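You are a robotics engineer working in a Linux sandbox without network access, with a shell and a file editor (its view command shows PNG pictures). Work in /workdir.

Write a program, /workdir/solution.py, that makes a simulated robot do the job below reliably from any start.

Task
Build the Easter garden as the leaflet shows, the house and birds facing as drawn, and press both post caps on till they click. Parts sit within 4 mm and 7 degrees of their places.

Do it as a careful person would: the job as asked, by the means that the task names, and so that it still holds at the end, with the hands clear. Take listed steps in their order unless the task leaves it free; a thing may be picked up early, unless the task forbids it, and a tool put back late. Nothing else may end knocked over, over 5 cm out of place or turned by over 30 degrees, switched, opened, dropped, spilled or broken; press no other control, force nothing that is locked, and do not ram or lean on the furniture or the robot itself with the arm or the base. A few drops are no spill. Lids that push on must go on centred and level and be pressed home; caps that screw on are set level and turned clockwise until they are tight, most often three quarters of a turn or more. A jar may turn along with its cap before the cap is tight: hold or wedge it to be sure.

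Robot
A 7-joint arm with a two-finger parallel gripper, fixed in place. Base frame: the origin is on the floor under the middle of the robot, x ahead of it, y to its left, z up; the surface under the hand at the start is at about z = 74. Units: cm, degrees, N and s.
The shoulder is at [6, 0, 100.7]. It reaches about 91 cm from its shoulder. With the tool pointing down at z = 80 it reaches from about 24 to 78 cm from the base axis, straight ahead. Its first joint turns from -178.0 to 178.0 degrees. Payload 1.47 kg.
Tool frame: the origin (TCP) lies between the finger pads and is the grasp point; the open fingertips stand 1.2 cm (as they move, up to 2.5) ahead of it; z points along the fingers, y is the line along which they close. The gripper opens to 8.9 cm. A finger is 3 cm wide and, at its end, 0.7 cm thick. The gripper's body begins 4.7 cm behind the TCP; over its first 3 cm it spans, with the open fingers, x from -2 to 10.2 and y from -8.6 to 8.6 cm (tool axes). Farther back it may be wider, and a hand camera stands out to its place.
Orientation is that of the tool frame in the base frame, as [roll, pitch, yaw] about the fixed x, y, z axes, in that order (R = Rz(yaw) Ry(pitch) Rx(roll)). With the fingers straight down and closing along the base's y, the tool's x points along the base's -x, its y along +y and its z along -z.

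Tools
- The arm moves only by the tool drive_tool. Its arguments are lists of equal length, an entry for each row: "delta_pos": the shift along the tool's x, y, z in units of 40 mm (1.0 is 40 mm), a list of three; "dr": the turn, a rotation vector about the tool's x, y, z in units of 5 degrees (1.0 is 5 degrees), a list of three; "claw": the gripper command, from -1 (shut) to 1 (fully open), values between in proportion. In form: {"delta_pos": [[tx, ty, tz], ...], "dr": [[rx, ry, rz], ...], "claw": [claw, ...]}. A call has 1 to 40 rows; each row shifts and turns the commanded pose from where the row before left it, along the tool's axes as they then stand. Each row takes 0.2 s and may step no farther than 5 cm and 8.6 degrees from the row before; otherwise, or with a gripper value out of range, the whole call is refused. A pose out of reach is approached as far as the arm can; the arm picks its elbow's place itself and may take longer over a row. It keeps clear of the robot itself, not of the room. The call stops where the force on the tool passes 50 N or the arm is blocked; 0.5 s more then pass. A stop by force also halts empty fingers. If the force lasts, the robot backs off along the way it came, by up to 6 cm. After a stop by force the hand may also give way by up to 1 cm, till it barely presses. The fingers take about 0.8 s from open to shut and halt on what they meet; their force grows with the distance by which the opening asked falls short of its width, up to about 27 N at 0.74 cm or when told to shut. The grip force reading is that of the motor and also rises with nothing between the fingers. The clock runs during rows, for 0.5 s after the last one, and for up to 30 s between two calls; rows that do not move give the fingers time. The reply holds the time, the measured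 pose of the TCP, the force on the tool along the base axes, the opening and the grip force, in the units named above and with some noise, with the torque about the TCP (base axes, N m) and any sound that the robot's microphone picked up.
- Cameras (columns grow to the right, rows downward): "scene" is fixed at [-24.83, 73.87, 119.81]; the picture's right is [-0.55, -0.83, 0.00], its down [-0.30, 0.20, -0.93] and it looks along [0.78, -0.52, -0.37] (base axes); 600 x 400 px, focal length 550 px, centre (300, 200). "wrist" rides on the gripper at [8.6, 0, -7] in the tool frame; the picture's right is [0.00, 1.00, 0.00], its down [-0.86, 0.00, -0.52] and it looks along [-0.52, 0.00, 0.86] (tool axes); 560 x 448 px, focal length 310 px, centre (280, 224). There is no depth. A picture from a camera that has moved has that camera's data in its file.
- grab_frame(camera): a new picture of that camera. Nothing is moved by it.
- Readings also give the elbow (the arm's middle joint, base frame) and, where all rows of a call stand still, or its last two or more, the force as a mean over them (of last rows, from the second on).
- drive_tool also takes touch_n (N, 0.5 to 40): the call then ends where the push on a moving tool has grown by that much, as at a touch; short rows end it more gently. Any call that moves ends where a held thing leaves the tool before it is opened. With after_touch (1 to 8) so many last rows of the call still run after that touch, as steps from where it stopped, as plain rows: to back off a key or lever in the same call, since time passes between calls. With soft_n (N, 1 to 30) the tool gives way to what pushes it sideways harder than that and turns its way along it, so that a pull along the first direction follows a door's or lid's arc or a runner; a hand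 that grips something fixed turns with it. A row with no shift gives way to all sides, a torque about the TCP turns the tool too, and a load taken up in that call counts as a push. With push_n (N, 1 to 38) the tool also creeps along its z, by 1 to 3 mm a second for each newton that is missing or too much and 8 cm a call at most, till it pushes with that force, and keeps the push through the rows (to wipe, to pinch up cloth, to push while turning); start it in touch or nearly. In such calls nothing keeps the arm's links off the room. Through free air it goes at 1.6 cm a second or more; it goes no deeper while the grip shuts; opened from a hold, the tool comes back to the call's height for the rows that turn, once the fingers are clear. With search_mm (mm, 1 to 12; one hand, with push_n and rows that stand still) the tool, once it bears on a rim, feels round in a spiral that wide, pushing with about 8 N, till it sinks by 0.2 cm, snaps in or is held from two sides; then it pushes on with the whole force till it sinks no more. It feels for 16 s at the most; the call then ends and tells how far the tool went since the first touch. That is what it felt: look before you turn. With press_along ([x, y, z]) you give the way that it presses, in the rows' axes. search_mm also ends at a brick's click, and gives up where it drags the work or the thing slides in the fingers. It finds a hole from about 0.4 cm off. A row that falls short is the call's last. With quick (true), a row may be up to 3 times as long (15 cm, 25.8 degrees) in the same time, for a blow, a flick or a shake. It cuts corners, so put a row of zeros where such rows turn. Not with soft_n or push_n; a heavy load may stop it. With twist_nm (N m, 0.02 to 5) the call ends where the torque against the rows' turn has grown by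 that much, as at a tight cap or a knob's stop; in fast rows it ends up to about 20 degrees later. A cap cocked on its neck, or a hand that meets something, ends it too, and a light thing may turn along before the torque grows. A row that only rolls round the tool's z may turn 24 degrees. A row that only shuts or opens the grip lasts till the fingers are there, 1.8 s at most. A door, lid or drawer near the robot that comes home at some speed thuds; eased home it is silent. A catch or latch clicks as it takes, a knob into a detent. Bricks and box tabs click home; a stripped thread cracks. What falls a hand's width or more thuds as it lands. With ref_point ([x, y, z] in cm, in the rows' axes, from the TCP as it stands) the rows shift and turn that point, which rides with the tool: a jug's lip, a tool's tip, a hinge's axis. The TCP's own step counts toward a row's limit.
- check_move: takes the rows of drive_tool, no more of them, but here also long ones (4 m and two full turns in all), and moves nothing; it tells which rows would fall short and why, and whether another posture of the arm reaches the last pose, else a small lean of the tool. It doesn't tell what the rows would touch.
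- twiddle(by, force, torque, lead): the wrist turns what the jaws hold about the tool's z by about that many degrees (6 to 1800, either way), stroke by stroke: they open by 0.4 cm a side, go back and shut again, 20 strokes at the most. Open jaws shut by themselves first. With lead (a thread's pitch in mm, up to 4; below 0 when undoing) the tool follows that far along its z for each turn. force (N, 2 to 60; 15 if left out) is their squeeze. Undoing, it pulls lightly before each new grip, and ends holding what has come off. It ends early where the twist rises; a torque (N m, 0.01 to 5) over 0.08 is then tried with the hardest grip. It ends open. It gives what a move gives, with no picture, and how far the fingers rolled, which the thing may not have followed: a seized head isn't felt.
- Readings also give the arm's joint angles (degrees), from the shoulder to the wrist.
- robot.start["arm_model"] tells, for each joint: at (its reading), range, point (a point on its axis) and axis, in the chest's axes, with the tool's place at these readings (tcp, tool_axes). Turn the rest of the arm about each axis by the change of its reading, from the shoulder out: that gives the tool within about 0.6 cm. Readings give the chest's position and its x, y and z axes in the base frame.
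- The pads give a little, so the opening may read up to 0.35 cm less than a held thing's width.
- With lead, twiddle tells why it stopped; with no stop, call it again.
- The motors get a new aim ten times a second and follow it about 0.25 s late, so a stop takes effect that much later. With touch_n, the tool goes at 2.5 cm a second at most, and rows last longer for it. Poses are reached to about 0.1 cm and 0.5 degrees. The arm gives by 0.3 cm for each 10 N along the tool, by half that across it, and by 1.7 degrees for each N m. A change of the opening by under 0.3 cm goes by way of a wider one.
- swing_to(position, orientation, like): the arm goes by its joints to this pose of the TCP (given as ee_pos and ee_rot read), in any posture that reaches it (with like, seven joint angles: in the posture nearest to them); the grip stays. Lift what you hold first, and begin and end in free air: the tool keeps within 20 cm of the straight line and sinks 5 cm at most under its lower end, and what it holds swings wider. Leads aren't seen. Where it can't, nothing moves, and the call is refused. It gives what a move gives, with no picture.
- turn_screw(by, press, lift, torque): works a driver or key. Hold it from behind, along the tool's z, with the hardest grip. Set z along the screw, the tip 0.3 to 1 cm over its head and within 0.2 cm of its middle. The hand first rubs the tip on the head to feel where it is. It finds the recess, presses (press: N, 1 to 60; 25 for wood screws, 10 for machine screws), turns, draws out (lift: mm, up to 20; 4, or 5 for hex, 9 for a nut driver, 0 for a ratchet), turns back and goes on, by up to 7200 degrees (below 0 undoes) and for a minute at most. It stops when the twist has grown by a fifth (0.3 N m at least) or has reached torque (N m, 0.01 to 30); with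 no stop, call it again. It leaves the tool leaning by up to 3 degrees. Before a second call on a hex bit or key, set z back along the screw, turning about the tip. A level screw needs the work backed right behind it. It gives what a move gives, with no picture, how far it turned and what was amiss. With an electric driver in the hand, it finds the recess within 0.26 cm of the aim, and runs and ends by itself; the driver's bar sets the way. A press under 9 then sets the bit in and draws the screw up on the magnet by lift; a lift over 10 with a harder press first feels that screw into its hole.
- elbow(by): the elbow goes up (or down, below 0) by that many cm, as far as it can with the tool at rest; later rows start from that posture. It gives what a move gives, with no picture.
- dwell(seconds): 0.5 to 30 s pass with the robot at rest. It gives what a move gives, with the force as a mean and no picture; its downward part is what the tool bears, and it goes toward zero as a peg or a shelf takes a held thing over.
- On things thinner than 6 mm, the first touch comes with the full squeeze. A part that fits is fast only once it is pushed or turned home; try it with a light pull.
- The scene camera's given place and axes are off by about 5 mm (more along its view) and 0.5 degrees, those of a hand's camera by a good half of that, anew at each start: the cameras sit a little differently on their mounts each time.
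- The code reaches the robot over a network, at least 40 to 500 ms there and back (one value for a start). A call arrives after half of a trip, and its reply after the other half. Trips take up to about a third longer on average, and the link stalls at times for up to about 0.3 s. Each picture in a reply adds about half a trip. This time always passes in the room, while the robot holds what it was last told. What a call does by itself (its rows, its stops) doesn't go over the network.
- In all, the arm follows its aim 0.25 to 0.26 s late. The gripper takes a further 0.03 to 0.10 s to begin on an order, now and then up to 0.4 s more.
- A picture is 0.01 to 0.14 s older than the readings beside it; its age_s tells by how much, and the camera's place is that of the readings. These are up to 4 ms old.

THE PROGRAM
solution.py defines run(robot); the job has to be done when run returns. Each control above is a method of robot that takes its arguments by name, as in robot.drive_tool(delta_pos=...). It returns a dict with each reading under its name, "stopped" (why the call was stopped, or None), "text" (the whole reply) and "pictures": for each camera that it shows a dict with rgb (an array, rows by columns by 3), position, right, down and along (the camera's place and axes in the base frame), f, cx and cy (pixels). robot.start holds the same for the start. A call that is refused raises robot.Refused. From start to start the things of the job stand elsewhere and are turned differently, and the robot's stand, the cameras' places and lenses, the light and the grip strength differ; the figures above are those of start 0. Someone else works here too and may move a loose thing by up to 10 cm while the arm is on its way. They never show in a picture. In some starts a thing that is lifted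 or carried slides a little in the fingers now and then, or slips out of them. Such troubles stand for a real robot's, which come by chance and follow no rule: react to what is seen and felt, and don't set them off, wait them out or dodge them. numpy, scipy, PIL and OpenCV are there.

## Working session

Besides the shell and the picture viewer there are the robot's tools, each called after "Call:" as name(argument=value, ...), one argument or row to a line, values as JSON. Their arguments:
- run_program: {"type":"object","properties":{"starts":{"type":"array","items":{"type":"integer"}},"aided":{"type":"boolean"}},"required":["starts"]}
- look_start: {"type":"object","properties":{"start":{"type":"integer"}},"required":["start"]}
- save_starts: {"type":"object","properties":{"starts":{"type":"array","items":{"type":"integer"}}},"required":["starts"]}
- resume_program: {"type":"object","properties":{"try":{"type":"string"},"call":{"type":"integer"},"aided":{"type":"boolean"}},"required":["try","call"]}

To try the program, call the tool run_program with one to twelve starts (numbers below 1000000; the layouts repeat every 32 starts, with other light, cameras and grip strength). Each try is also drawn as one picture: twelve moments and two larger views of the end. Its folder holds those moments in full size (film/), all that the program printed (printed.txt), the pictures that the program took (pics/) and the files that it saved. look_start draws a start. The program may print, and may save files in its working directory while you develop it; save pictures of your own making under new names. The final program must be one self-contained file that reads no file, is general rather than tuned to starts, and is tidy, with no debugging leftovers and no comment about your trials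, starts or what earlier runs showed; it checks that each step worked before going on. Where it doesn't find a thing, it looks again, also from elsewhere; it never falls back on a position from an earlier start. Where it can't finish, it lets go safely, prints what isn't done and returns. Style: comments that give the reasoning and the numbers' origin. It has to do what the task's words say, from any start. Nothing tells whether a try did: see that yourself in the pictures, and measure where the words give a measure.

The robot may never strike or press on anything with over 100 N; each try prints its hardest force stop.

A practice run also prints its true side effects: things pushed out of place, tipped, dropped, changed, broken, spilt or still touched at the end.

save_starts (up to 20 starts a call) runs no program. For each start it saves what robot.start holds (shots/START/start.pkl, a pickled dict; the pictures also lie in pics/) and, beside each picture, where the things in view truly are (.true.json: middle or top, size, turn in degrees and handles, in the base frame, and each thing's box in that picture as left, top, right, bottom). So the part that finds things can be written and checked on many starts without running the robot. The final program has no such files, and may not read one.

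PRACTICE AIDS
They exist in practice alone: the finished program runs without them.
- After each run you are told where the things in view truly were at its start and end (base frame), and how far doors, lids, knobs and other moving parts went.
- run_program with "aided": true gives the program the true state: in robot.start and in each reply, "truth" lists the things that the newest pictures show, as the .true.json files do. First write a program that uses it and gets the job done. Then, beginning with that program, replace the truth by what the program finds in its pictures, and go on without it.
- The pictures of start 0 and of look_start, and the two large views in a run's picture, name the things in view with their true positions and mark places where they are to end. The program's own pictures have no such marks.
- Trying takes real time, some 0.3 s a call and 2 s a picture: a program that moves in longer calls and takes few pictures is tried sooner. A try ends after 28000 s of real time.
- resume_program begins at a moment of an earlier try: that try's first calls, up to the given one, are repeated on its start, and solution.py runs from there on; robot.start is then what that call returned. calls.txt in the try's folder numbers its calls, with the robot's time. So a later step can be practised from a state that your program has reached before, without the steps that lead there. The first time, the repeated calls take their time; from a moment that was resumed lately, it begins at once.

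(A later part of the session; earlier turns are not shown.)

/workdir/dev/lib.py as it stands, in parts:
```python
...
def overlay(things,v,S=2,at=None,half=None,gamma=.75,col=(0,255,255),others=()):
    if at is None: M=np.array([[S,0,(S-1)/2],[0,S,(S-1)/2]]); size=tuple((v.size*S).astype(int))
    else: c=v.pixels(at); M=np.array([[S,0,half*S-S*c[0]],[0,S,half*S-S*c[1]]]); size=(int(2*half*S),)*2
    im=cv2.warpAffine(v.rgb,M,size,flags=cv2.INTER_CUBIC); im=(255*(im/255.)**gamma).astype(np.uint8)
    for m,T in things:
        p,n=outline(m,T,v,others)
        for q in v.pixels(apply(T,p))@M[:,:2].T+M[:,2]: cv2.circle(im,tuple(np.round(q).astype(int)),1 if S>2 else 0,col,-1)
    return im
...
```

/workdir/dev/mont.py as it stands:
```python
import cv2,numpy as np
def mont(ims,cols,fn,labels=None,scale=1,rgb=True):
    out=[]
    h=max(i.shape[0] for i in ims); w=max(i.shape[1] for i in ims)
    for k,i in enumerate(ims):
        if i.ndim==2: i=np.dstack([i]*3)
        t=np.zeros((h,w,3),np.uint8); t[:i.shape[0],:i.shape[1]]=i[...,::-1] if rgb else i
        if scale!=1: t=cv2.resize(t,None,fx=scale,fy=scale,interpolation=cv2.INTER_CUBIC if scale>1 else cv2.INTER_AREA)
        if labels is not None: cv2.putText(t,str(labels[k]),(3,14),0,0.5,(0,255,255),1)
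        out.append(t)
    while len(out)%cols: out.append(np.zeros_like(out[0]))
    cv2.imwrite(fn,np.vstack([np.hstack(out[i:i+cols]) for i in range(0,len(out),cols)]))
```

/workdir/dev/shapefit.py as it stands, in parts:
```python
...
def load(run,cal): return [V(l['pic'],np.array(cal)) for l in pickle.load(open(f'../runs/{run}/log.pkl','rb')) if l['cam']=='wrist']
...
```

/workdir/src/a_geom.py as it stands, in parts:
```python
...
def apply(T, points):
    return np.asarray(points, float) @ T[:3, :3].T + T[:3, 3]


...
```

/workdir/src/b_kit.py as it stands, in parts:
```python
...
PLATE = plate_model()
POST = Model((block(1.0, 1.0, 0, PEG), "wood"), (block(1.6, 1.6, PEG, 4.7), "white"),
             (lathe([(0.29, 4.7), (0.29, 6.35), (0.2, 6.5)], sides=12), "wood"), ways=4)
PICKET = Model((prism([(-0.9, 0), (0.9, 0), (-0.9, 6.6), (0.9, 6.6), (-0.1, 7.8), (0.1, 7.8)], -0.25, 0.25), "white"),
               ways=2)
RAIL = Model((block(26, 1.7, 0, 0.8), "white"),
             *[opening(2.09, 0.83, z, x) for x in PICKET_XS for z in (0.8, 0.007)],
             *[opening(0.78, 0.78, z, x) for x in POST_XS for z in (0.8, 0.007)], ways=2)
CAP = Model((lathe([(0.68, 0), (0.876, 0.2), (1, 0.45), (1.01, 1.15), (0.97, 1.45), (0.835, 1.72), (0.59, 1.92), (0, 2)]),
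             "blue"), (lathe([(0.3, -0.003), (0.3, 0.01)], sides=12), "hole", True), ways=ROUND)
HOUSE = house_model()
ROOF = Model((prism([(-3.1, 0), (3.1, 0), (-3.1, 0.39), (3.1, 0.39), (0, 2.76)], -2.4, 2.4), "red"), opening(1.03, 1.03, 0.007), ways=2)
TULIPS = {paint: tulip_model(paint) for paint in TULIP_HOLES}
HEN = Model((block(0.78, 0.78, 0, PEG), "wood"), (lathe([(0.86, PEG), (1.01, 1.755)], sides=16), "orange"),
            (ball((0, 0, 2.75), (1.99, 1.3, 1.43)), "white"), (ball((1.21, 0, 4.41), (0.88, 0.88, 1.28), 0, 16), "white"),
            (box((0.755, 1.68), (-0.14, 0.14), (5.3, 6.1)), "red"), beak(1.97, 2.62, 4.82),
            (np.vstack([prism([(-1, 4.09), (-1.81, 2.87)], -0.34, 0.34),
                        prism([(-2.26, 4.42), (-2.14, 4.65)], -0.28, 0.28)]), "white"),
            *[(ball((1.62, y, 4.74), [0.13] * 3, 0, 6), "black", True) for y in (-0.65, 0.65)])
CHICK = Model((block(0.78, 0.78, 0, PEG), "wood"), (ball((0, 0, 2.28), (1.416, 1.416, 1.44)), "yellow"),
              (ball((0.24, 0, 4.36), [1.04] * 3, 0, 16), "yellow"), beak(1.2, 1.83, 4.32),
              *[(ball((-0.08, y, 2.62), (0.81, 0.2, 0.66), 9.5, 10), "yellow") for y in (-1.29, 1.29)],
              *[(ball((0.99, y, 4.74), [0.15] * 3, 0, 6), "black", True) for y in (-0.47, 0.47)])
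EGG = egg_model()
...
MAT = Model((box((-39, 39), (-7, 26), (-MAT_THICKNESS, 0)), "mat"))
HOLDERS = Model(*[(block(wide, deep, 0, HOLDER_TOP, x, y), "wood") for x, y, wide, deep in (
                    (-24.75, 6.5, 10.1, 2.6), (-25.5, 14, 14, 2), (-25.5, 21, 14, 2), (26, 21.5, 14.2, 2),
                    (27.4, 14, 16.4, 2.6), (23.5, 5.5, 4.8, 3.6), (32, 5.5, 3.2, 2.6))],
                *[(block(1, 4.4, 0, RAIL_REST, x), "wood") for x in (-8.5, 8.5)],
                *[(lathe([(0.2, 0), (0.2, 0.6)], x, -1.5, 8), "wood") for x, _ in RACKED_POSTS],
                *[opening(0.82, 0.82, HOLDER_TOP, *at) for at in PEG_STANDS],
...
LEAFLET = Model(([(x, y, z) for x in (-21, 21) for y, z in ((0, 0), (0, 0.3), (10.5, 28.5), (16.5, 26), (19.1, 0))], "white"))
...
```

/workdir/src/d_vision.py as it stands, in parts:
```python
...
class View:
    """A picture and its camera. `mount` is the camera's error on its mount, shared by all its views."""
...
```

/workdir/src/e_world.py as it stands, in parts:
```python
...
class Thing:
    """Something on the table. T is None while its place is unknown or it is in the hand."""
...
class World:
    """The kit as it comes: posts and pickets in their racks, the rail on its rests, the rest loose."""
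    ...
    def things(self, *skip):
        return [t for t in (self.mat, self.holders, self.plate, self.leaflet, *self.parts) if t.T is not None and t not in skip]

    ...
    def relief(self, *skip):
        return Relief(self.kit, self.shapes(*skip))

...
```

```bash
cd /workdir; grep -n '====' runs/011_start10/log.txt | awk '{printf "%s ",$0} END{print ""}' | cut -c1-1200; awk '/==== 0 /,/==== 2 /' runs/011_start10/log.txt | cut -c1-230 | tail -42;  awk '/==== 8 /,/==== 13 /' runs/011_start10/log.txt | grep -v '\. 4 F\|\. F' | cut -c1-230
```

```text
13:[  22    30] do_step ==== 0 post 47:[  83   120] do_step ==== 1 post 60:[ 106   154] do_step ==== 2 picket 74:[ 135   190] do_step ==== 3 picket 86:[ 157   220] do_step ==== 4 picket 98:[ 180   250] do_step ==== 5 picket 110:[ 203   281] do_step ==== 6 picket 123:[ 231   319] do_step ==== 7 picket 135:[ 259   352] do_step ==== 8 rail 151:[ 280   382] do_step ==== 9 cap 175:[ 341   524] do_step ==== 10 cap 200:[ 400   664] do_step ==== 11 house 216:[ 429   724] do_step ==== 12 roof 229:[ 460   760] do_step ==== 13 red tulip 249:[ 513   842] do_step ==== 14 pink tulip 284:[ 604   989] do_step ==== 15 purple tulip 320:[ 696  1142] do_step ==== 16 hen 343:[ 757  1208] do_step ==== 17 chick 375:[ 839  1316] do_step ==== 18 chick 389:[ 863  1383] do_step ==== 19 egg 
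[  34    47]   regard -> True kept [-0.01 -0.03  0.01] [ 0.3 -0.4 -0.1] sup 0.72 paint 0.1 area 6.6 merit 14.6 | slid [-0.02 -0.03  0.03] [ 0.4 -0.3  0.3] sup 0.71 paint 0.1 area 6.6 merit 14.4 
[  36    48]     . 4 F [0.9, 0.0, 1.0] gap 1.6 foot [-0.08 -0.01  1.52] |  | 
[  37    49]     regard -> True kept [0.01 0.02 0.02] [-0.3  0.2  0.2] sup 0.70 paint -0.2 area 6.6 merit 12.7 | slid [-0.03 -0.01  0.09] [-0.1  1.   5. ] sup 0.77 paint -0.1 area 6.6 merit 14.6 
[  38    50]     . 4 F [0.4, 0.0, 0.3] gap 1.6 foot [-0.02  0.02  1.3 ] |  | 
[  39    52]     . 14.0 F [0.0, -0.6, -0.4] gap 1.6 foot [-0.01 -0.02  0.89] | row 8: TOUCH | 
[  40    69]     . 14.0 4 F [3.9, -6.6, 9.3] gap 1.6 foot [ 0.6  -0.66 -0.08] |  | mean force: [-0.34, 0.34, 7.32] the tool went since the first touch: [-0.7, -0.54, -0.02]
[  40    69]   insert -> True
[  41    70]   . F [1.4, -2.8, 6.4] gap 1.6  |  | 
[  45    73]     track -> plate False [0. 0.] 0.00
[  45    73]   standing -> None n1 sup 0.27 paint -1.3 area 5.6 merit -2.6 [0.02 0.03 0.29] turn 0.5
[  50    78]     track -> plate False [0. 0.] 0.00
[  50    78]   standing -> None n2 sup 0.40 paint -0.7 area 15.2 merit 7.0 [-0.04  0.02  0.88] turn 1.8
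[  56    83]   identify -> post True [-11.51  19.58   4.06] tilt 0 yaw 1 sup 0.93 paint 1.4 area 21.9 merit 91.6
[  56    84]   plan -> to plate [-11.94  20.57   0.92] tilt 0 yaw -0 cost 0.0 w 1.6 open 2.4 lean 0/0 cam [-0.  1. -0.] [ 0.  1. -0.] tcp [ 0.   -0.    4.31]
[  60    87]     last_look -> [-0.  0.  0.] sup 0.87 paint 1.5 area 5.8 merit 24.1
[  64    92]   pick -> gap 1.6 of 1.6 off [ 0.01  0.   -0.05]
[  67    95]     track -> plate False [0. 0.] 0.00
[  67    95]   regard -> False kept [-0.03 -0.01 -0.  ] [ 0.  -0.4 -0.1] sup 0.66 paint 0.2 area 6.6 merit 14.3 | slid [-0.07 -0.01  0.07] [-0.   0.   0.1] sup 0.67 paint 0.2 area 6.7 merit 14.8 
[  70    99]   track -> plate True [-0.69 -0.55] 1.66
[  72   102]     track -> plate True [ 0.11 -0.01] -0.01
[  72   102]   regard -> True kept [-0.02 -0.02 -0.  ] [ 0.  -0.2 -0.1] sup 0.69 paint 0.3 area 6.6 merit 15.5 | slid [-0.04  0.02  0.03] [-0.4  0.1 -5.3] sup 0.75 paint 0.3 area 6.6 merit 16.7 
[  74   105]     . 4 F [0.4, -0.1, 0.1] gap 1.6 foot [-0.03  0.05  1.5 ] |  | 
[  75   106]     regard -> True kept [0.01 0.01 0.01] [-0.1  0.3  0.1] sup 0.74 paint -0.2 area 6.6 merit 13.5 | slid [-0.04 -0.02  0.1 ] [0.3 1.2 6.1] sup 0.78 paint -0.2 area 6.8 merit 14.7 
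[  76   108]     . 4 F [-0.4, -0.1, 0.3] gap 1.6 foot [-0.03  0.04  1.27] |  | 
[  77   110]     . 14.0 F [-0.8, -0.5, 1.2] gap 1.6 foot [-0.03  0.01  0.97] | row 7: TOUCH | 
[  78   115]     . 14.0 4 F [-0.7, 0.2, 0.7] gap 1.6 foot [ 0.02 -0.11 -0.14] | row 3: it sank and bears again, or is held from two sides | mean force: [-2.52, 0.15, 7.46] the tool went since the first touch: [-0.12, -0.04, -1.07]
[  78   115]   insert -> True
[  83   120]   standing -> -0.1 n1 sup 0.85 paint 1.5 area 5.8 merit 23.1 [ 0.01 -0.01 -0.1 ] turn 0.3
[  83   120] do_step ==== 1 post
[  83   121]   plan -> to plate [12.44 20.32  0.9 ] tilt 0 yaw 2 cost 0.0 w 1.6 open 2.4 lean 0/0 cam [ 0.  1. -0.] [-0.  1. -0.] tcp [0.   0.   4.31]
[  87   124]     last_look -> [ 0.02 -0.01 -0.01] sup 0.90 paint 1.7 area 5.8 merit 25.7
[  91   129]   pick -> gap 1.59 of 1.6 off [0.05 0.   0.02]
[  95   137]     track -> plate True [-0.12 -0.06] 0.05
[  95   137]   regard -> True kept [ 0.04 -0.03  0.04] [ 0.3  0.1 -0.4] sup 0.68 paint 0.7 area 6.6 merit 18.1 | slid [ 0.31 -0.03  0.13] [ 0.4 10.7 -0.5] sup 0.65 paint 0.6 area 7.3 merit 18.1 
[  97   139]     . 4 F [0.0, 0.5, -0.9] gap 1.59 foot [-0.01  0.04  1.64] |  | 
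[  98   140]     regard -> True kept [0.   0.   0.01] [-0.   0.1  0.3] sup 0.68 paint 0.4 area 6.6 merit 16.1 | slid [-0.03 -0.03  0.06] [0.2 0.4 3.3] sup 0.74 paint 0.5 area 6.5 merit 17.7 
[  99   141]     . 4 F [0.5, 0.0, 0.2] gap 1.59 foot [0.01 0.02 1.37] |  | 
[ 100   144]     . 14.0 F [-0.9, 1.2, 1.1] gap 1.59 foot [ 0.   -0.03  0.92] | row 8: TOUCH | 
[ 101   150]     . 14.0 4 F [0.0, -0.3, 0.6] gap 1.59 foot [-0.05 -0.1  -0.08] | row 3: it sank and bears again, or is held from two sides | mean force: [-1.78, 1.38, 6.82] the tool went since the first touch: [-0.11, 0.06, -1.0]
[ 101   150]   insert -> True
[ 106   154]   standing -> -0.08 n1 sup 0.86 paint 1.6 area 5.8 merit 24.1 [-0.01  0.02 -0.08] turn 0.8
[ 106   154] do_step ==== 2 picket
[ 259   352] do_step ==== 8 rail
[ 259   353]   plan -> to plate [ 0.5  19.81  5.62] tilt 0 yaw 2 cost 1.8 w 1.7 open 2.5 lean 10/10 cam [ 1.   0.  -0.2] [ 1.   0.  -0.2] tcp [0.28 0.   2.09]
[ 262   355]       track -> holders True [-0.11 -0.01] -0.06
[ 262   355]     last_look -> [-0.12  0.02  0.02] sup 0.92 paint 0.8 area 35.7 merit 126.0
[ 266   359]   pick -> gap 1.7 of 1.7 off [0.05 0.   0.07]
[ 269   362]     track -> plate True [ 0.06 -0.03] 0.17
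[ 269   362]   regard -> True kept [ 0.01 -0.01 -0.02] [ 0.4 -0.4 -0.2] sup 0.51 paint 0.9 area 38.5 merit 93.5 | slid [-0.14 -0.07  0.18] [ 8.4 -1.4 -1.4] sup 0.62 paint 1.0 area 39.6 merit 112.7 TAKEN
[ 272   365]       track -> plate True [0.08 0.05] 0.44
[ 272   366]     regard -> True kept [-0.   -0.04 -0.01] [ 3.5  0.1 -0.7] sup 0.67 paint 0.4 area 39.9 merit 96.4 | slid [ 0.01 -0.05 -0.04] [ 5.1  0.2 -1. ] sup 0.67 paint 0.4 area 39.9 merit 96.6 
[ 275   377]     . 14.0 F [0.3, -1.3, 11.8] gap 1.7 foot [-0.02  0.19 -0.14] |  | 
[ 275   377]   insert -> True
[ 280   381]     track -> plate True [-0.1  -0.03] -0.56
[ 280   382]   standing -> 0.01 n1 sup 0.89 paint 0.5 area 24.3 merit 76.9 [ 0.03 -0.    0.01] turn 0.5
[ 280   382] do_step ==== 9 cap
[ 289   391]   identify -> cap True [-0.64 -9.08  0.31] tilt 88 yaw 16 sup 0.95 paint 2.0 area 11.7 merit 57.1
[ 289   408]   plan -> to mat [17.27 -1.32  0.99] tilt 89 yaw 46 cost 17.2 w 2.02 open 2.8 lean 20/19 cam [-0.3  0.9 -0.3] [-0.7  0.6 -0.3] tcp [-0.99  1.85  1.21]
[ 292   422]     last_look -> [-0.    0.01 -0.  ] sup 0.95 paint 1.8 area 3.9 merit 18.5
[ 296   427]   pick -> gap 1.91 of 2.02 off [ 0.05 -0.   -0.03]
[ 300   438]   regard -> True kept [ 0.01 -0.03  0.02] [ 0.2  0.3 -0.7] sup 0.81 paint 1.8 area 3.3 merit 13.8 | slid [-0.13 -0.02  0.18] [ 0.8  0.  -0.7] sup 0.87 paint 1.8 area 3.3 merit 14.8 
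[ 303   445]     . 2 F [0.8, 0.2, 0.0] gap 1.91 foot [ 0.05 -0.1  -0.04] | row 10: TOUCH | 
[ 303   445]   insert -> True
[ 314   459]   identify -> cap True [17.94 -1.95  0.93] tilt 88 yaw -134 sup 0.95 paint 2.8 area 12.1 merit 68.5
[ 314   460]   plan -> to plate [-11.5   19.61   6.42] tilt 0 yaw -118 cost 8.0 w 2.02 open 2.8 lean 60/28 cam [-0.4  0.4  0.9] [-0.6  0.7 -0.5] tcp [-0.6  -1.68  2.39]
[ 317   467]     last_look -> [0.01 0.01 0.01] sup 1.00 paint 2.9 area 4.1 merit 24.2
[ 321   472]   pick -> gap 1.93 of 2.02 off [-0.08 -0.   -0.04]
[ 326   484]     track -> plate True [0.05 0.08] -0.03
[ 326   484]   regard -> True kept [-0.03  0.   -0.01] [ 0.  -0.2 -0.1] sup 0.60 paint -0.6 area 3.8 merit 4.5 | slid [-0.24 -0.01  0.16] [ 0.  -2.3  0.9] sup 1.00 paint -0.6 area 3.8 merit 9.3 TAKEN
[ 329   489]     regard -> True kept [-0. -0.  0.] [0.1 0.2 0.1] sup 1.00 paint -0.6 area 3.8 merit 9.2 | slid [-0.08 -0.    0.06] [ 0.1 -1.   0.1] sup 1.00 paint -0.6 area 3.9 merit 9.3 
[ 331   500]     . 14.0 F [0.8, -0.4, 0.5] gap 1.93 foot [-0.04 -0.02 -0.09] | row 14: TOUCH | heard: snap
[ 331   500]   insert -> True
[ 336   507]     track -> plate True [-0.08 -0.02] 0.03
[ 336   507]   standing -> -0.03 n1 sup 1.00 paint 2.6 area 3.9 merit 21.7 [ 0.01 -0.01 -0.03] turn 0.1
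[ 336   507]   press cap 35
[ 340   521]     . 35 F [-1.1, -0.1, 35.1] gap 0.02  |  | 
[ 341   524] do_step ==== 10 cap
[ 348   535]   identify -> cap True [-26.79 -10.23   0.36] tilt 86 yaw 139 sup 0.83 paint 2.0 area 12.1 merit 55.0
[ 348   552]   plan -> to plate [12.44 20.29  6.4 ] tilt 0 yaw -43 cost 8.1 w 2.02 open 2.8 lean 50/36 cam [-0.4 -0.5  0.8] [ 0.5  0.7 -0.6] tcp [-0.24  1.95  2.13]
[ 351   569]     last_look -> [-0.    0.01  0.01] sup 0.85 paint 2.4 area 3.9 merit 19.5
[ 355   575]   pick -> gap 1.95 of 2.02 off [-0.04  0.   -0.02]
[ 355   575]   recover holding
[ 359   584]     regard -> True kept [ 0.05 -0.02  0.04] [0.4 0.9 0.4] sup 0.59 paint 0.3 area 3.6 merit 7.6 | slid [ 0.01 -0.02  0.09] [ 0.2 -2.2  1.9] sup 0.76 paint 0.3 area 3.7 merit 9.6 TAKEN
[ 362   590]       . 2 F [0.0, 0.1, 0.2] gap 1.95 foot [ 0.11 -0.02  0.02] | row 8: TOUCH | 
[ 362   590]     insert -> True
[ 374   600]   identify -> cap True [17.93 -1.94  1.02] tilt 89 yaw -129 sup 0.96 paint 2.8 area 12.1 merit 69.3
[ 374   617]   plan -> to plate [12.44 20.29  6.4 ] tilt 0 yaw -43 cost 10.6 w 2.02 open 2.8 lean 50/39 cam [ 0.5 -0.4  0.8] [ 0.8  0.1 -0.6] tcp [1.2  1.48 1.86]
[ 377   628]     last_look -> [ 0.01 -0.01  0.  ] sup 1.00 paint 3.0 area 4.0 merit 23.7
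[ 381   632]   pick -> gap 1.94 of 2.02 off [0.02 0.   0.05]
[ 385   637]     track -> plate True [ 0.03 -0.11] -0.10
[ 385   637]   regard -> True kept [ 0.01 -0.01  0.01] [0.2 0.4 0.4] sup 0.91 paint -1.7 area 3.6 merit 3.8 | slid [-0.04 -0.02  0.05] [ 0.4 -0.7  1.8] sup 0.94 paint -1.7 area 3.6 merit 4.1 
[ 388   640]     regard -> True kept [ 0.   -0.01  0.  ] [0.1 0.2 0.5] sup 0.91 paint -1.7 area 3.6 merit 3.8 | slid [-0.01 -0.01  0.01] [0.  0.2 1.4] sup 0.91 paint -1.7 area 3.6 merit 3.8 
[ 390   647]     . 14.0 F [-0.7, 0.3, 2.3] gap 1.94 foot [-0.01  0.1  -0.03] | row 14: TOUCH | 
[ 390   647]   insert -> True
[ 395   652]   standing -> 0.12 n1 sup 0.66 paint 2.2 area 3.9 merit 16.1 [0.01 0.   0.12] turn 0.4
[ 395   652]   press cap 35
[ 399   662]     . 35 F [-2.9, 4.0, 30.8] gap 0.0  |  | heard: snap
[ 400   664] do_step ==== 11 house
[ 407   673]   identify -> house True [31.96 -0.62  3.27] tilt 0 yaw -100 sup 0.84 paint 2.7 area 96.5 merit 503.7
[ 407   674]   plan -> to plate [-8.48 14.33  0.92] tilt 0 yaw 2 cost 0.0 w 4.8 open 5.6 lean 0/0 cam [ 1.  -0.2  0. ] [-0.  1. -0.] tcp [0.  0.  5.5]
[ 410   677]     last_look -> [0.01 0.   0.03] sup 0.95 paint 2.7 area 31.3 merit 174.2
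[ 414   682]   pick -> gap 4.8 of 4.8 off [-0.02  0.   -0.03]
[ 418   685]     track -> plate True [0.01 0.12] -0.03
[ 418   686]   regard -> True kept [-0.02 -0.01 -0.02] [-0.2 -0.2 -0.3] sup 0.88 paint 2.6 area 31.5 merit 165.9 | slid [-0.02 -0.01 -0.03] [-0.2 -0.2 -0.3] sup 0.88 paint 2.6 area 31.5 merit 165.5 
[ 421   690]     regard -> True kept [-0.04  0.02  0.02] [-0.2 -0.5 -0.4] sup 0.78 paint 0.4 area 31.3 merit 85.6 | slid [-0.05  0.02  0.02] [-0.2 -0.5 -0.5] sup 0.78 paint 0.4 area 31.2 merit 85.1 
[ 423   693]     . 14.0 F [0.3, -0.5, -1.4] gap 4.8 foot [-0.02 -0.02  0.84] | row 8: TOUCH | 
[ 424   720]     . 14.0 4 F [1.0, 1.0, 2.8] gap 4.8 foot [-0.36 -0.08 -0.13] |  | mean force: [-0.46, -0.53, 6.94] the tool went since the first touch: [-0.13, 0.34, -0.03]
[ 424   720]   insert -> True
[ 429   724]     track -> plate True [-0.16  0.35] -0.11
[ 429   724]   standing -> -0.08 n1 sup 0.90 paint 0.9 area 30.9 merit 111.4 [-0.02  0.   -0.08] turn 0.2
[ 429   724] do_step ==== 12 roof
[ 436   731]   identify -> roof True [36.27  9.38  1.37] tilt 0 yaw -89 sup 0.92 paint 2.8 area 83.3 merit 461.0
[ 436   732]   plan -> to plate [-8.93 14.19  6.59] tilt 0 yaw -178 cost 0.3 w 4.8 open 5.6 lean 0/0 cam [-0.  1. -0.] [ 1.  0. -0.] tcp [0.  0.  2.6]
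[ 439   734]     last_look -> [ 0.01  0.01 -0.01] sup 0.86 paint 2.8 area 26.1 merit 139.2
[ 443   738]   pick -> gap 4.82 of 4.8 off [-0.01  0.   -0.08]
[ 449   745]   regard -> True kept [-0.02 -0.02  0.02] [-0.3 -0.7 -0.7] sup 0.85 paint 2.8 area 22.2 merit 119.0 | slid [-0.03 -0.03  0.2 ] [ 0.6  2.2 -0.3] sup 0.85 paint 2.8 area 22.4 merit 120.4 
[ 452   748]     regard -> True kept [-0.01  0.02  0.03] [-1.3  0.2 -0.4] sup 0.79 paint 2.8 area 22.3 merit 115.9 | slid [-0.02  0.04  0.04] [-1.7  0.2 -0.7] sup 0.81 paint 2.8 area 22.3 merit 117.1 
[ 454   751]     . 14.0 F [-1.2, -0.5, 1.4] gap 4.82 foot [ 0.   -0.1   1.03] | row 8: TOUCH | 
[ 455   756]     . 14.0 4 F [-0.2, -0.7, 1.7] gap 4.82 foot [-0.    0.   -0.08] | row 3: it sank and bears again, or is held from two sides | mean force: [-1.68, 0.78, 6.67] the tool went since the first touch: [-0.04, -0.01, -1.0
[ 455   756]   insert -> True
[ 460   760]   standing -> -0.15 n1 sup 0.93 paint 2.7 area 26.7 merit 147.5 [-0.01  0.02 -0.15] turn 1.5
[ 460   760] do_step ==== 13 red tulip
```

View /workdir/runs/011_start10/film.png

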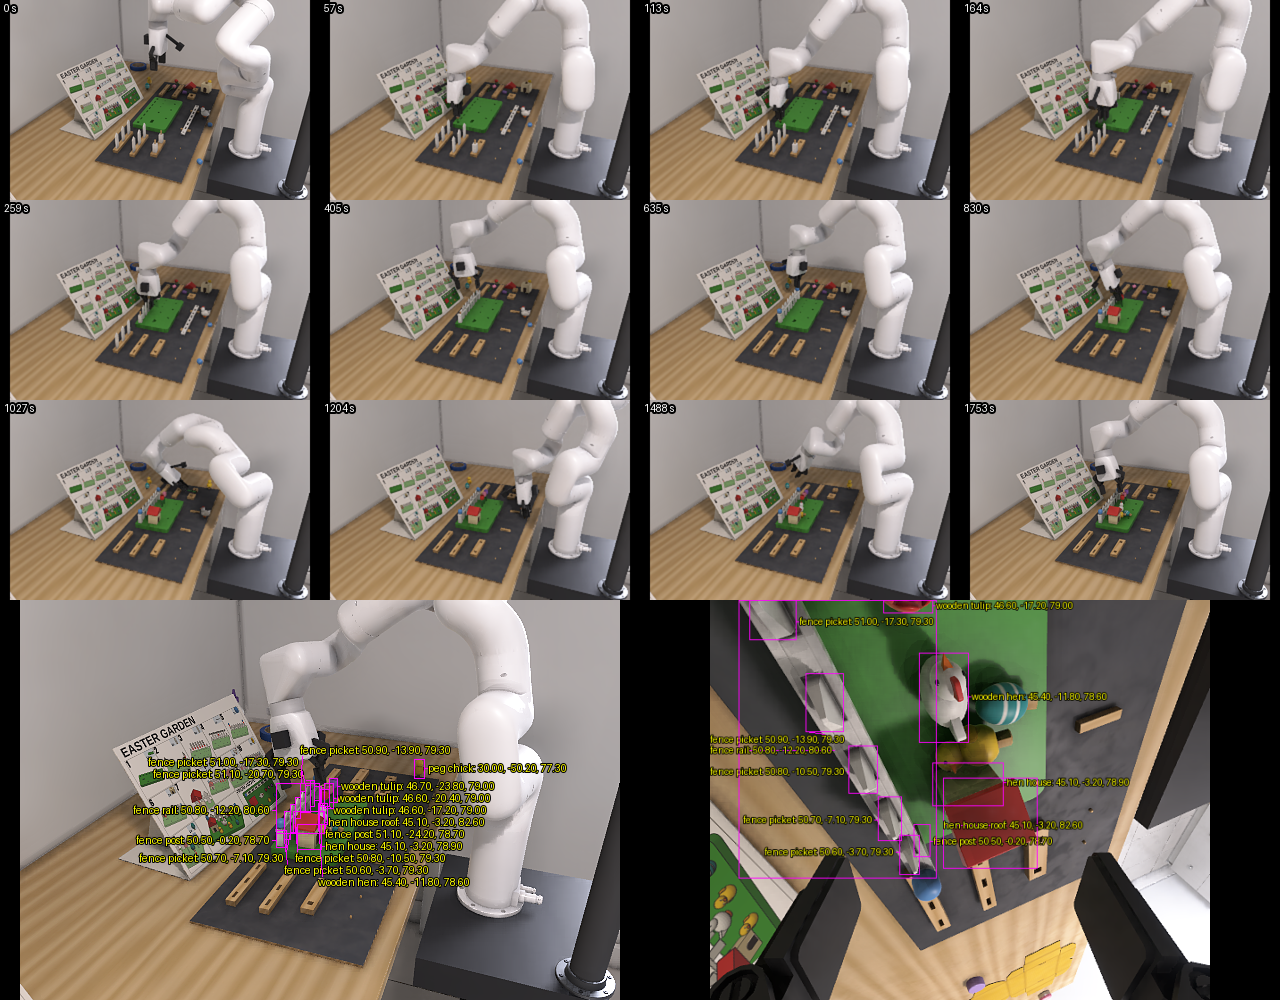

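```bash
cd /workdir; awk '/==== 13 /,0' runs/011_start10/log.txt | grep -v '\. 4 F.*|  | $\|\. F\|last_look\|pick ->\|insert -> True' | sed 's/ area [0-9.]* merit [-0-9.]*//g; s/mean force: \[[^]]*\]//; s/it sank and bears again, or is held from two sides/SANK/; s/the tool went since the first touch/went/' | cut -c1-200
```

```text
[ 460   760] do_step ==== 13 red tulip
[ 468   767]   identify -> red tulip True [39.24 17.77  0.43] tilt 89 yaw 124 sup 0.69 paint 2.3
[ 468   792]   plan -> to mat [14.71 -0.54  0.4 ] tilt 84 yaw 56 cost 10.5 w 2.15 open 3.0 lean 10/15 cam [0.8 0.6 0.2] [ 0.9 -0.4  0.3] tcp [-1.73  1.05  6.59]
[ 478   808]   regard -> True kept [-0.04 -0.18  0.16] [-0.5  1.5  1.5] sup 0.78 paint 1.6 | slid [-0.13 -0.18  0.22] [-0.9  1.4  1.5] sup 0.79 paint 1.6 
[ 481   811]     . 2 F [0.1, 0.0, 0.8] gap 2.04 foot [ 0.06  0.01 -0.  ] | row 8: TOUCH | 
[ 492   819]   identify -> red tulip True [17.95 -1.96  0.68] tilt 83 yaw 53 sup 0.89 paint 2.6
[ 492   820]   plan -> to plate [ 5.06 15.58  0.78] tilt 0 yaw -58 cost 4.1 w 2.15 open 3.0 lean 60/23 cam [-0.5  0.2  0.9] [-0.1  0.9 -0.4] tcp [-1.39  0.72  7.41]
[ 503   831]   regard -> True kept [ 0.07 -0.08  0.02] [0.8 0.5 0.3] sup 0.71 paint 0.1 | slid [ 0.05 -0.07  0.05] [ 0.6  0.7 -0.4] sup 0.68 paint 0.1 
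[ 506   834]     regard -> True kept [ 0.09 -0.03 -0.02] [0.3 0.8 0.2] sup 0.59 paint -0.8 | slid [-2.53  0.08  0.47] [ -0.8 -25.9   0.7] sup 0.61 paint -0.5 
[ 508   838]     . 14.0 F [1.6, -1.1, -0.7] gap 2.08 foot [-0.08  0.16 -0.01] | row 15: TOUCH | 
[ 513   842]   standing -> -0.17 n1 sup 0.77 paint 1.1 [-0.05 -0.11 -0.18] turn 1.7
[ 513   842] do_step ==== 14 pink tulip
[ 520   847]   identify -> pink tulip True [29.16 18.54  0.73] tilt 83 yaw -112 sup 0.86 paint 2.3
[ 520   862]   plan -> to plate [ 8.35 15.61  0.79] tilt 0 yaw 46 cost 13.6 w 2.15 open 3.0 lean 30/53 cam [-0.8  0.3  0.5] [ 0.6 -0.1 -0.8] tcp [ 1.14 -1.91  6.56]
[ 531   876]   regard -> True kept [-0.02 -0.01  0.05] [ 0.5 -0.3  0.5] sup 0.69 paint -1.1 | slid [-0.73  0.01  0.84] [ 0.7 -9.   1. ] sup 0.87 paint -1.1 TAKEN
[ 534   880]     regard -> True kept [ 0.09 -0.01 -0.06] [-0.6  1.  -1.2] sup 0.78 paint -0.8 | slid [ 0.37 -0.01 -0.34] [-0.8  4.5 -1.5] sup 0.83 paint -0.7 
[ 536   883]     . 14.0 F [-0.2, -0.4, 0.3] gap 2.06 foot [0.16 0.01 1.15] | row 9: TOUCH | 
[ 537   906]     . 14.0 4 F [0.9, 2.4, 9.0] gap 2.01 foot [0.4  0.35 0.3 ] |  |  went: [0.38, 0.09, -0.81]
[ 542   911]   standing -> None n1 sup 0.27 paint -2.5 [-0.03  0.01  0.89] turn 0.3
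[ 547   914]   standing -> None n2 sup 0.20 paint -1.8 [-0.03  0.08 -0.23] turn 1.2
[ 553   919]   identify -> pink tulip True [ 7.75 15.27  2.7 ] tilt 82 yaw 58 sup 0.72 paint 1.7
[ 559   926]   identify -> pink tulip True [ 7.76 15.26  2.76] tilt 83 yaw 57 sup 0.80 paint 1.8
[ 559   940]   plan -> to mat [17.64 -5.58  0.31] tilt 83 yaw -3 cost 13.2 w 0.6 open 1.4 lean 0/1 cam [-0.8  0.6 -0. ] [0.1 1.  0. ] tcp [-0.72 -2.04  2.55]
[ 570   955]   regard -> True kept [0.04 0.01 0.01] [ 0.2  0.2 -0.5] sup 0.63 paint 1.8 | slid [0.06 0.   0.09] [ 0.8  1.2 -0.5] sup 0.63 paint 1.8 
[ 573   958]     . 2 F [-0.5, 0.7, -0.1] gap 0.58 foot [ 0.02 -0.04 -0.01] | row 6: TOUCH | 
[ 584   968]   identify -> pink tulip True [17.96 -2.09  0.7 ] tilt 83 yaw -120 sup 0.90 paint 2.7
[ 584   968]   plan -> to plate [ 8.36 15.6   0.78] tilt 0 yaw -13 cost 4.2 w 2.15 open 3.0 lean 50/33 cam [-0.1 -0.6  0.8] [ 0.8 -0.2 -0.5] tcp [1.79 0.1  7.11]
[ 594   977]   regard -> True kept [ 0.04 -0.06 -0.  ] [0.9 0.4 0.7] sup 0.58 paint -0.8 | slid [-1.87  0.04  0.84] [  0.1 -20.    1.9] sup 0.68 paint -1.1 
[ 597   981]     regard -> True kept [-0.03  0.08  0.04] [-0.8 -0.5 -0.3] sup 0.76 paint -1.3 | slid [-0.05  0.07  0.06] [-1.1 -1.2 -0.8] sup 0.79 paint -1.3 
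[ 599   986]     . 14.0 F [-0.1, 0.4, 12.8] gap 2.05 foot [0.12 0.15 0.01] |  | 
[ 604   989]   standing -> 0.06 n1 sup 0.86 paint 1.1 [ 0.01 -0.08  0.06] turn 1.3
[ 604   989] do_step ==== 15 purple tulip
[ 611   996]   identify -> purple tulip True [26.69  7.61  0.71] tilt 83 yaw 11 sup 0.87 paint 2.5
[ 611   996]   plan -> to plate [11.71 15.69  0.76] tilt 0 yaw 107 cost 4.1 w 2.15 open 3.0 lean 50/33 cam [ 0.1 -0.6  0.8] [ 0.8 -0.1 -0.5] tcp [-0.69 -1.65  7.12]
[ 621  1006]   regard -> True kept [ 0.02 -0.04  0.02] [0.6 0.1 0.4] sup 0.65 paint -0.9 | slid [-0.87 -0.01  0.74] [ 1.5 -9.9  4.1] sup 0.66 paint -0.9 
[ 624  1010]     regard -> True kept [-0.03 -0.02  0.01] [ 0.1 -0.2 -0.3] sup 0.76 paint -1.2 | slid [-0.05 -0.02  0.03] [ 0.1  0.4 -0.3] sup 0.77 paint -1.2 
[ 626  1013]     . 14.0 F [0.1, 0.1, 0.8] gap 2.08 foot [-0.03 -0.1   1.23] | row 8: TOUCH | 
[ 627  1035]     . 14.0 4 F [1.5, 0.1, 7.6] gap 2.08 foot [ 0.15 -0.51  0.55] |  |  went: [0.24, -0.38, -0.67]
[ 632  1039]   standing -> None n1 sup 0.18 paint -2.6 [0.04 0.   0.85] turn 0.6
[ 637  1043]   standing -> None n2 sup 0.14 paint -2.8 [-0.03  0.01 -0.15] turn 0.4
[ 643  1049]   identify -> purple tulip True [14.05 17.28  2.41] tilt 117 yaw -49 sup 0.87 paint 2.6
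[ 651  1056]   identify -> purple tulip True [14.07 17.24  2.43] tilt 117 yaw 69 sup 0.83 paint 2.6
[ 651  1072]   plan -> to mat [14.92 -0.14  0.32] tilt 83 yaw 58 cost 19.5 w 2.15 open 3.0 lean 18/36 cam [-0.9  0.4 -0. ] [-0.7  0.4 -0.6] tcp [-0.23  2.27  5.78]
[ 661  1088]   regard -> True kept [-0.01 -0.07 -0.07] [-0.1  0.7 -0.5] sup 0.85 paint 2.0 | slid [-0.12 -0.07  0.25] [ 1.2 -0.5 -1.1] sup 0.84 paint 2.1 
[ 664  1092]     . 2 F [0.6, 0.8, 0.7] gap 2.05 foot [ 0.04 -0.08 -0.01] | row 9: TOUCH | 
[ 675  1101]   identify -> purple tulip True [18.04 -2.03  0.68] tilt 83 yaw 56 sup 0.88 paint 2.7
[ 675  1101]   plan -> to plate [11.68 15.68  0.77] tilt 0 yaw -118 cost 4.1 w 2.15 open 3.0 lean 60/23 cam [-0.4  0.3  0.9] [ 0.9 -0.2 -0.4] tcp [-0.5   1.49  7.41]
[ 685  1114]   regard -> True kept [0.03 0.03 0.  ] [-0.3  0.2  0.5] sup 0.68 paint -0.7 | slid [0.02 0.04 0.02] [-0.1  0.5  1.2] sup 0.71 paint -0.7 
[ 688  1118]     regard -> True kept [ 0.01 -0.01  0.  ] [ 0.   0.1 -0.3] sup 0.74 paint -0.8 | slid [-0.02 -0.    0.05] [-0.   0.7 -0.3] sup 0.79 paint -0.8 
[ 690  1121]     . 14.0 F [-0.5, -0.6, 1.5] gap 2.03 foot [-0.21  0.12  1.17] | row 8: TOUCH | 
[ 691  1139]     . 14.0 4 F [0.1, 1.6, 0.7] gap 2.03 foot [-0.65  0.27 -0.06] | row 3: SANK |  went: [0.19, -0.53, -1.27]
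[ 696  1142]   standing -> -0.01 n1 sup 0.83 paint 1.5 [ 0.06  0.2  -0.01] turn 3.2
[ 696  1142] do_step ==== 16 hen
[ 704  1151]   identify -> hen True [ 4.62 -5.45  3.02] tilt 0 yaw 90 sup 0.76 paint 2.0
[ 704  1152]   plan -> to plate [-0.47 14.36  0.9 ] tilt 0 yaw 2 cost 2.5 w 2.6 open 3.4 lean 10/10 cam [-0.   1.  -0.2] [ 1.   0.  -0.2] tcp [-0.61  0.    4.48]
[ 716  1163]   regard -> True kept [ 0.05 -0.03  0.01] [ 0.1  0.4 -1. ] sup 0.78 paint 1.6 | slid [ 0.06 -0.03  0.  ] [ 0.1  0.4 -1.1] sup 0.77 paint 1.6 
[ 716  1163]   recover holding
[ 720  1170]     regard -> True kept [ 0.02  0.01 -0.01] [-0.1  0.2  0.5] sup 0.78 paint 1.8 | slid [ 0.03  0.01 -0.02] [-0.1  0.1  0.4] sup 0.79 paint 1.8 
[ 723  1174]       . 2 F [-0.1, -0.5, 0.1] gap 2.36 foot [-0.01  0.01 -0.04] | row 7: TOUCH | 
[ 734  1183]   identify -> hen True [17.92 -2.04  3.05] tilt 0 yaw 30 sup 0.80 paint 2.3
[ 734  1184]   plan -> to plate [-0.44 14.39  0.88] tilt 0 yaw 1 cost 0.3 w 2.6 open 3.4 lean 0/0 cam [ 0.9  0.5 -0. ] [ 1.  0. -0.] tcp [0.   0.   4.35]
[ 747  1196]   regard -> True kept [-0.01 -0.04  0.03] [ 0.3 -0.7 -0.3] sup 0.74 paint 1.6 | slid [-0.01 -0.04  0.09] [ 0.4  0.  -0.4] sup 0.72 paint 1.6 
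[ 750  1199]     regard -> True kept [ 0.01 -0.01  0.02] [0.  0.3 0.1] sup 0.74 paint 1.2 | slid [ 0.01 -0.01  0.08] [0.1 0.9 0. ] sup 0.76 paint 1.2 
[ 752  1204]     . 14.0 F [-0.7, 1.1, 1.1] gap 2.32 foot [-0.03  0.03 -0.01] | row 14: TOUCH | 
[ 757  1208]   standing -> 0.04 n1 sup 0.92 paint 1.3 [-0.01 -0.03  0.04] turn 0.6
[ 757  1208] do_step ==== 17 chick
[ 765  1215]   identify -> chick True [32.03 33.23  2.09] tilt 0 yaw 127 sup 0.87 paint 2.6
[ 765  1216]   plan -> to plate [-4.34  9.28  0.88] tilt 0 yaw -88 cost 0.7 w 2.9 open 3.9 lean 10/10 cam [ 1.  -0.1  0.2] [-0.8  0.6  0.2] tcp [-0.11 -0.13  3.92]
[ 778  1229]     track -> plate True [0.03 0.08] 0.08
[ 778  1230]   regard -> True kept [ 0.01 -0.03  0.01] [ 0.1 -0.3  0.4] sup 0.84 paint 1.1 | slid [ 0.   -0.04 -0.02] [ 0.1 -1.2  1.5] sup 0.87 paint 1.1 
[ 778  1230]   recover holding
[ 780  1233]     regard -> True kept [ 0.05 -0.01  0.  ] [ 0.1  1.  -0.2] sup 0.87 paint 0.9 | slid [ 0.07 -0.   -0.01] [-0.   1.  -0.3] sup 0.87 paint 0.9 
[ 783  1237]       . 2 F [-0.1, -0.7, 0.5] gap 2.69 foot [-0.02 -0.04 -0.01] | row 8: TOUCH | 
[ 794  1247]   identify -> chick True [18.   -2.08  2.76] tilt 0 yaw -172 sup 0.82 paint 2.7
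[ 794  1247]   plan -> to plate [-4.41  9.3   0.88] tilt 0 yaw -88 cost 1.3 w 2.9 open 3.8 lean 0/0 cam [ 1.   0.2 -0. ] [-0.1  1.  -0. ] tcp [0.9  0.03 3.86]
[ 804  1256]   regard -> True kept [ 0.11 -0.   -0.01] [-0.7  1.1 -1.1] sup 0.89 paint 2.1 | slid [ 0.3  -0.01  0.13] [-0.7  8.2 -1.9] sup 0.77 paint 2.1 
[ 807  1260]     regard -> True kept [ 0.01  0.03 -0.  ] [-0.6  0.1  0.2] sup 0.84 paint 1.6 | slid [-0.03 -0.03 -0.06] [ 1.3 -1.6 16.5] sup 0.86 paint 1.6 
[ 809  1263]     . 14.0 F [-0.6, 1.0, 1.1] gap 2.67 foot [-0.34  0.02  0.97] | row 9: TOUCH | 
[ 810  1277]     . 14.0 4 F [0.7, -0.3, -2.1] gap 2.67 foot [-1.31 -0.01 -0.17] | row 3: SANK |  went: [0.67, 0.08, -1.18]
[ 815  1282]   standing -> None n1 sup 0.05 paint -2.8 [ 0.01 -0.01 -0.13] turn 0.3
[ 821  1286]   standing -> None n2 sup 0.17 paint -3.0 [ 0.02 -0.    1.09] turn 0.2
[ 831  1296]   identify -> chick True [-4.84 13.09  3.41] tilt 103 yaw 145 sup 0.79 paint 1.3
[ 831  1300]     plan_aside -> NONE
[ 831  1300]   plan -> NONE
[ 839  1311]   identify -> chick True [-4.85 13.12  3.37] tilt 104 yaw 147 sup 0.77 paint 0.8
[ 839  1316]     plan_aside -> NONE
[ 839  1316]   plan -> NONE
[ 839  1316] do_step -> FAILED
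[ 839  1316] do_step ==== 18 chick
[ 845  1325]   identify -> chick True [-4.82 13.11  3.37] tilt 104 yaw 146 sup 0.84 paint 1.0
[ 845  1333]     plan_aside -> NONE
[ 845  1333]   plan -> NONE
[ 851  1343]   identify -> chick True [-4.79 13.08  3.37] tilt 104 yaw 146 sup 0.76 paint 0.7
[ 851  1350]     plan_aside -> NONE
[ 851  1350]   plan -> NONE
[ 857  1361]   identify -> chick True [-4.83 13.07  3.37] tilt 104 yaw 145 sup 0.74 paint 1.0
[ 857  1368]     plan_aside -> NONE
[ 857  1368]   plan -> NONE
[ 863  1378]   identify -> chick True [-4.81 13.11  3.34] tilt 103 yaw 148 sup 0.79 paint 0.7
[ 863  1383]     plan_aside -> NONE
[ 863  1383]   plan -> NONE
[ 863  1383] do_step -> FAILED
[ 863  1383] do_step ==== 19 egg
[ 871  1395]   identify -> egg True [25.47 31.67  1.58] tilt 0 yaw -74 sup 0.76 paint 1.7
[ 871  1397]   plan -> to plate [10.07 10.04  0.86] tilt 0 yaw -88 cost 0.3 w 2.6 open 3.4 lean 0/0 cam [ 0.3  0.9 -0. ] [ 0.5  0.8 -0. ] tcp [ 0.   -0.    4.09]
[ 883  1410]   regard -> True kept [ 0.09 -0.01  0.02] [-0.3  1.3  0. ] sup 0.80 paint 0.2 | slid [0.11 0.04 0.01] [-0.8  1.7 32.9] sup 0.87 paint 0.2 
[ 886  1414]     regard -> True kept [ 0.04 -0.02  0.  ] [ 0.2  0.6 -0. ] sup 0.82 paint -0.0 | slid [ 0.04  0.   -0.02] [ -1.4  -0.  -47. ] sup 0.88 paint -0.0 
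[ 888  1418]     . 14.0 F [-1.2, 1.1, 0.8] gap 2.47 foot [-0.3   0.17  0.88] | row 10: TOUCH | 
[ 889  1430]     . 14.0 4 F [1.0, 0.1, 0.8] gap 2.47 foot [-1.27  0.84 -0.39] | row 3: SANK |  went: [0.84, -0.54, -1.23]
[ 894  1436]   standing -> None n1 sup 0.18 paint -2.5 [0.   0.04 0.39] turn 0.9
[ 900  1440]   standing -> None n2 sup 0.16 paint -2.6 [-0.04  0.05 -0.03] turn 1.5
[ 906  1445]   identify -> egg True [11.14 11.74  3.23] tilt 86 yaw -32 sup 0.90 paint 1.3
[ 906  1446]   identify -> chick False 
[ 906  1446]   search chick
[ 913  1452]     identify -> chick True [-4.82 13.09  3.48] tilt 104 yaw 148 sup 0.88 paint 1.3
[ 913  1475]   plan -> to mat [16.09 -0.91  1.  ] tilt 83 yaw -123 cost 14.8 w 2.6 open 3.4 lean 20/10 cam [ 0.5  0.9 -0. ] [ 0.9 -0.5  0. ] tcp [ 1.31 -1.67  2.21]
[ 924  1493]   regard -> True kept [ 0.03 -0.04  0.06] [0.7 0.3 0.3] sup 0.96 paint 1.8 | slid [ 0.01 -0.05  0.1 ] [1.6 0.5 0.4] sup 0.98 paint 1.9 
[ 927  1497]     . 2 F [0.8, -0.1, 1.0] gap 2.53 foot [-0.03  0.03  0.01] | row 8: TOUCH | 
[ 938  1508]   identify -> egg True [17.94 -2.28  1.17] tilt 86 yaw -104 sup 0.95 paint 2.0
[ 938  1532]   plan -> to plate [10.06 10.02  0.88] tilt 0 yaw 92 cost 8.3 w 2.6 open 3.4 lean 20/66 cam [ 0.8 -0.5 -0.3] [-0.1  0.4  0.9] tcp [-1.67 -0.43  3.76]
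[ 949  1552]   regard -> True kept [-0.02 -0.04  0.02] [ 0.5 -0.2  0.4] sup 0.87 paint 0.3 | slid [-0.15 -0.06  0.12] [ 42.6  -0.1 -18.2] sup 0.97 paint 0.4 TAKEN
[ 953  1558]   regard -> True kept [ 0.    0.   -0.02] [ 0.1 -0.3 -0.2] sup 0.94 paint 0.1 | slid [ 0.02  0.01 -0.04] [ 0.3 -0.4 -0.4] sup 0.95 paint 0.1 
[ 956  1561]     regard -> True kept [ 0.02 -0.04  0.03] [0.3 0.7 0.6] sup 0.94 paint 0.1 | slid [ 0.04 -0.07  0.04] [13.6  1.4 -4.6] sup 0.97 paint 0.1 
[ 958  1565]     . 14.0 F [0.6, -0.3, -0.6] gap 2.54 foot [ 0.04 -0.05  0.86] | row 9: TOUCH | 
[ 959  1590]     . 14.0 4 F [-3.7, 5.6, 10.1] gap 2.47 foot [ 0.5  -0.53  0.1 ] |  |  went: [0.51, 0.38, -0.73]
[ 964  1596]   standing -> None n1 sup 0.05 paint -3.0 [0.03 0.   1.06] turn 0.6
[ 969  1601]     track -> plate True [-0.07  0.03] 0.07
[ 969  1601]   standing -> None n2 sup 0.06 paint -3.0 [-0.11 -0.05  0.15] turn 2.7
[ 975  1606]   identify -> egg False 
[ 975  1606]   search egg
[ 982  1611]     identify -> egg False 
[ 994  1622]     identify -> egg True [-2.58 10.3   3.29] tilt 86 yaw -75 sup 0.86 paint 0.3
[1000  1629]   identify -> egg True [-2.51 10.32  3.23] tilt 86 yaw -56 sup 0.89 paint 0.8
[1000  1647]     plan_aside -> NONE
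[1000  1647]   plan -> NONE
[1000  1647]   clear_away chick
[1006  1661]     identify -> chick True [-4.81 13.08  3.4 ] tilt 104 yaw 140 sup 0.79 paint 0.7
[1006  1662]     plan_aside -> NONE
[1006  1662] do_step -> FAILED
[1006  1662] end
```

```bash
cd /workdir; for c in 535 625 689 808 887 957; do grep -E "^\[ *($((c-3))|$((c-2))|$((c-1))|$c|$((c+1))) " runs/011_start10/log.txt | grep ' \. ' | cut -c1-110; echo; done; cd dev; cat >> lib.py <<'E'
ALL = [MAT, HOLDERS, PLATE, LEAFLET, POST, PICKET, RAIL, CAP, HOUSE, ROOF, HEN, CHICK, EGG, *TULIPS.values()]
def runpath(run): return glob.glob(f'/workdir/runs/{int(run):03d}_*')[0]
def shots(run):
    return {p['call']:p for p in pickle.load(open(runpath(run)+'/pics.pkl','rb'))}
def shot(run,call,P=None,off=0):
    """view, world, held part (or None), record"""
    p=(P or shots(run))[call]; f=f"{runpath(run)}/pics/{call-off:03d}_{p['cam']}.png"
    pic=dict(p['pic'],rgb=cv2.imread(f)[...,::-1]); v=View(pic,p['mount'].copy(),p['T'],p['gap']) if p['cam']=='wrist' else View(pic,np.eye(4))
    s=p['snap']
    if s is None: return v,None,None,p
    W=World.__new__(World); th=[Thing(n,ALL[k],T) for n,k,T,c in s['things']]; W.mat,W.holders,W.plate,W.leaflet=th[:4]; W.parts=th[4:]; W.tint=s['tint']
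    for t,(n,k,T,c) in zip(th,s['things']): t.carrier={'plate':W.plate,'holders':W.holders,None:None}[c]
    W.ground=W.relief(W.leaflet,*W.parts); p['held']=s['held']
    return v,W,(None if s['part'] is None else W.parts[s['part']]),p
E
ls ../runs/011_start10/pics | sed -n '1,16p' | tr '\n' ' '; cat > t13.py <<'E'
from lib import *
run=sys.argv[1]; P=shots(run); ims=[]
for c in map(int,sys.argv[2:]):
    v,W,part,p=shot(run,c,P)
    if part: T=p['T']@p['held']; ims.append(overlay([(part.model,T)],v,2,apply(T,part.model.middle),100))
    else: ims.append(cv2.resize(overlay([(t.model,t.T) for t in W.things(W.mat,W.leaflet)],v,1),(400,400)))
mont(ims,4,'../v/a.png')
E
python3 t13.py 11 37 114 272 388 531 534 624 807 886 956 750 452
```

```text
[ 533   879]     . 4 F [0.3, 0.3, -0.1] gap 2.06 foot [ 0.08 -0.06  1.79] |  | 
[ 535   881]     . 4 F [0.0, -0.4, 0.1] gap 2.06 foot [ 0.06 -0.09  1.52] |  | 
[ 536   883]     . 14.0 F [-0.2, -0.4, 0.3] gap 2.06 foot [0.16 0.01 1.15] | row 9: TOUCH | 

[ 623  1009]     . 4 F [0.7, -1.0, -0.5] gap 2.08 foot [-0.05 -0.05  1.57] |  | 
[ 625  1010]     . 4 F [-0.1, -0.1, -0.3] gap 2.08 foot [-0.07 -0.04  1.28] |  | 
[ 626  1013]     . 14.0 F [0.1, 0.1, 0.8] gap 2.08 foot [-0.03 -0.1   1.23] | row 8: TOUCH | 

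[ 687  1117]     . 4 F [-0.2, -0.7, -0.5] gap 2.03 foot [-0.08 -0.02  1.69] |  | 
[ 689  1119]     . 4 F [-0.3, 0.0, -0.1] gap 2.03 foot [-0.    0.04  1.34] |  | 
[ 690  1121]     . 14.0 F [-0.5, -0.6, 1.5] gap 2.03 foot [-0.21  0.12  1.17] | row 8: TOUCH | 

[ 806  1259]     . 4 F [-0.8, -0.2, -0.3] gap 2.67 foot [0.04 0.05 1.61] |  | 
[ 808  1261]     . 4 F [-0.6, 0.1, -0.2] gap 2.67 foot [0.05 0.07 1.32] |  | 
[ 809  1263]     . 14.0 F [-0.6, 1.0, 1.1] gap 2.67 foot [-0.34  0.02  0.97] | row 9: TOUCH | 

[ 885  1413]     . 4 F [-1.0, -0.5, -0.7] gap 2.53 foot [0.04 0.03 1.69] |  | 
[ 887  1415]     . 4 F [0.0, -1.1, -0.1] gap 2.53 foot [ 0.05 -0.08  1.4 ] |  | 
[ 888  1418]     . 14.0 F [-1.2, 1.1, 0.8] gap 2.47 foot [-0.3   0.17  0.88] | row 10: TOUCH | 

[ 955  1560]     . 4 F [-0.9, 0.6, 0.0] gap 2.54 foot [-0.04  0.08  1.6 ] |  | 
[ 957  1562]     . 4 F [0.5, -0.1, -0.6] gap 2.54 foot [0.03 0.1  1.26] |  | 
[ 958  1565]     . 14.0 F [0.6, -0.3, -0.6] gap 2.54 foot [ 0.04 -0.05  0.86] | row 9: TOUCH | 

000_scene.json 000_scene.png 000_wrist.json 000_wrist.png 001_scene.json 001_scene.png 003_wrist.json 003_wrist.png 007_wrist.json 007_wrist.png 009_wrist.json 009_wrist.png 011_wrist.json 011_wrist.png 014_wrist.json 014_wrist.png [ WARN:0@0.444] global loadsave.cpp:275 findDecoder imread_('/workdir/runs/011_start10/pics/037_wrist.png'): can't open/read file: check file path/integrity
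Traceback (most recent call last):
  File "/workdir/dev/t13.py", line 4, in <module>
    v,W,part,p=shot(run,c,P)
               ~~~~^^^^^^^^^
  File "/workdir/dev/lib.py", line 80, in shot
    pic=dict(p['pic'],rgb=cv2.imread(f)[...,::-1]); v=View(pic,p['mount'].copy(),p['T'],p['gap']) if p['cam']=='wrist' else View(pic,np.eye(4))
                          ~~~~~~~~~~~~~^^^^^^^^^^
TypeError: 'NoneType' object is not subscriptable
```

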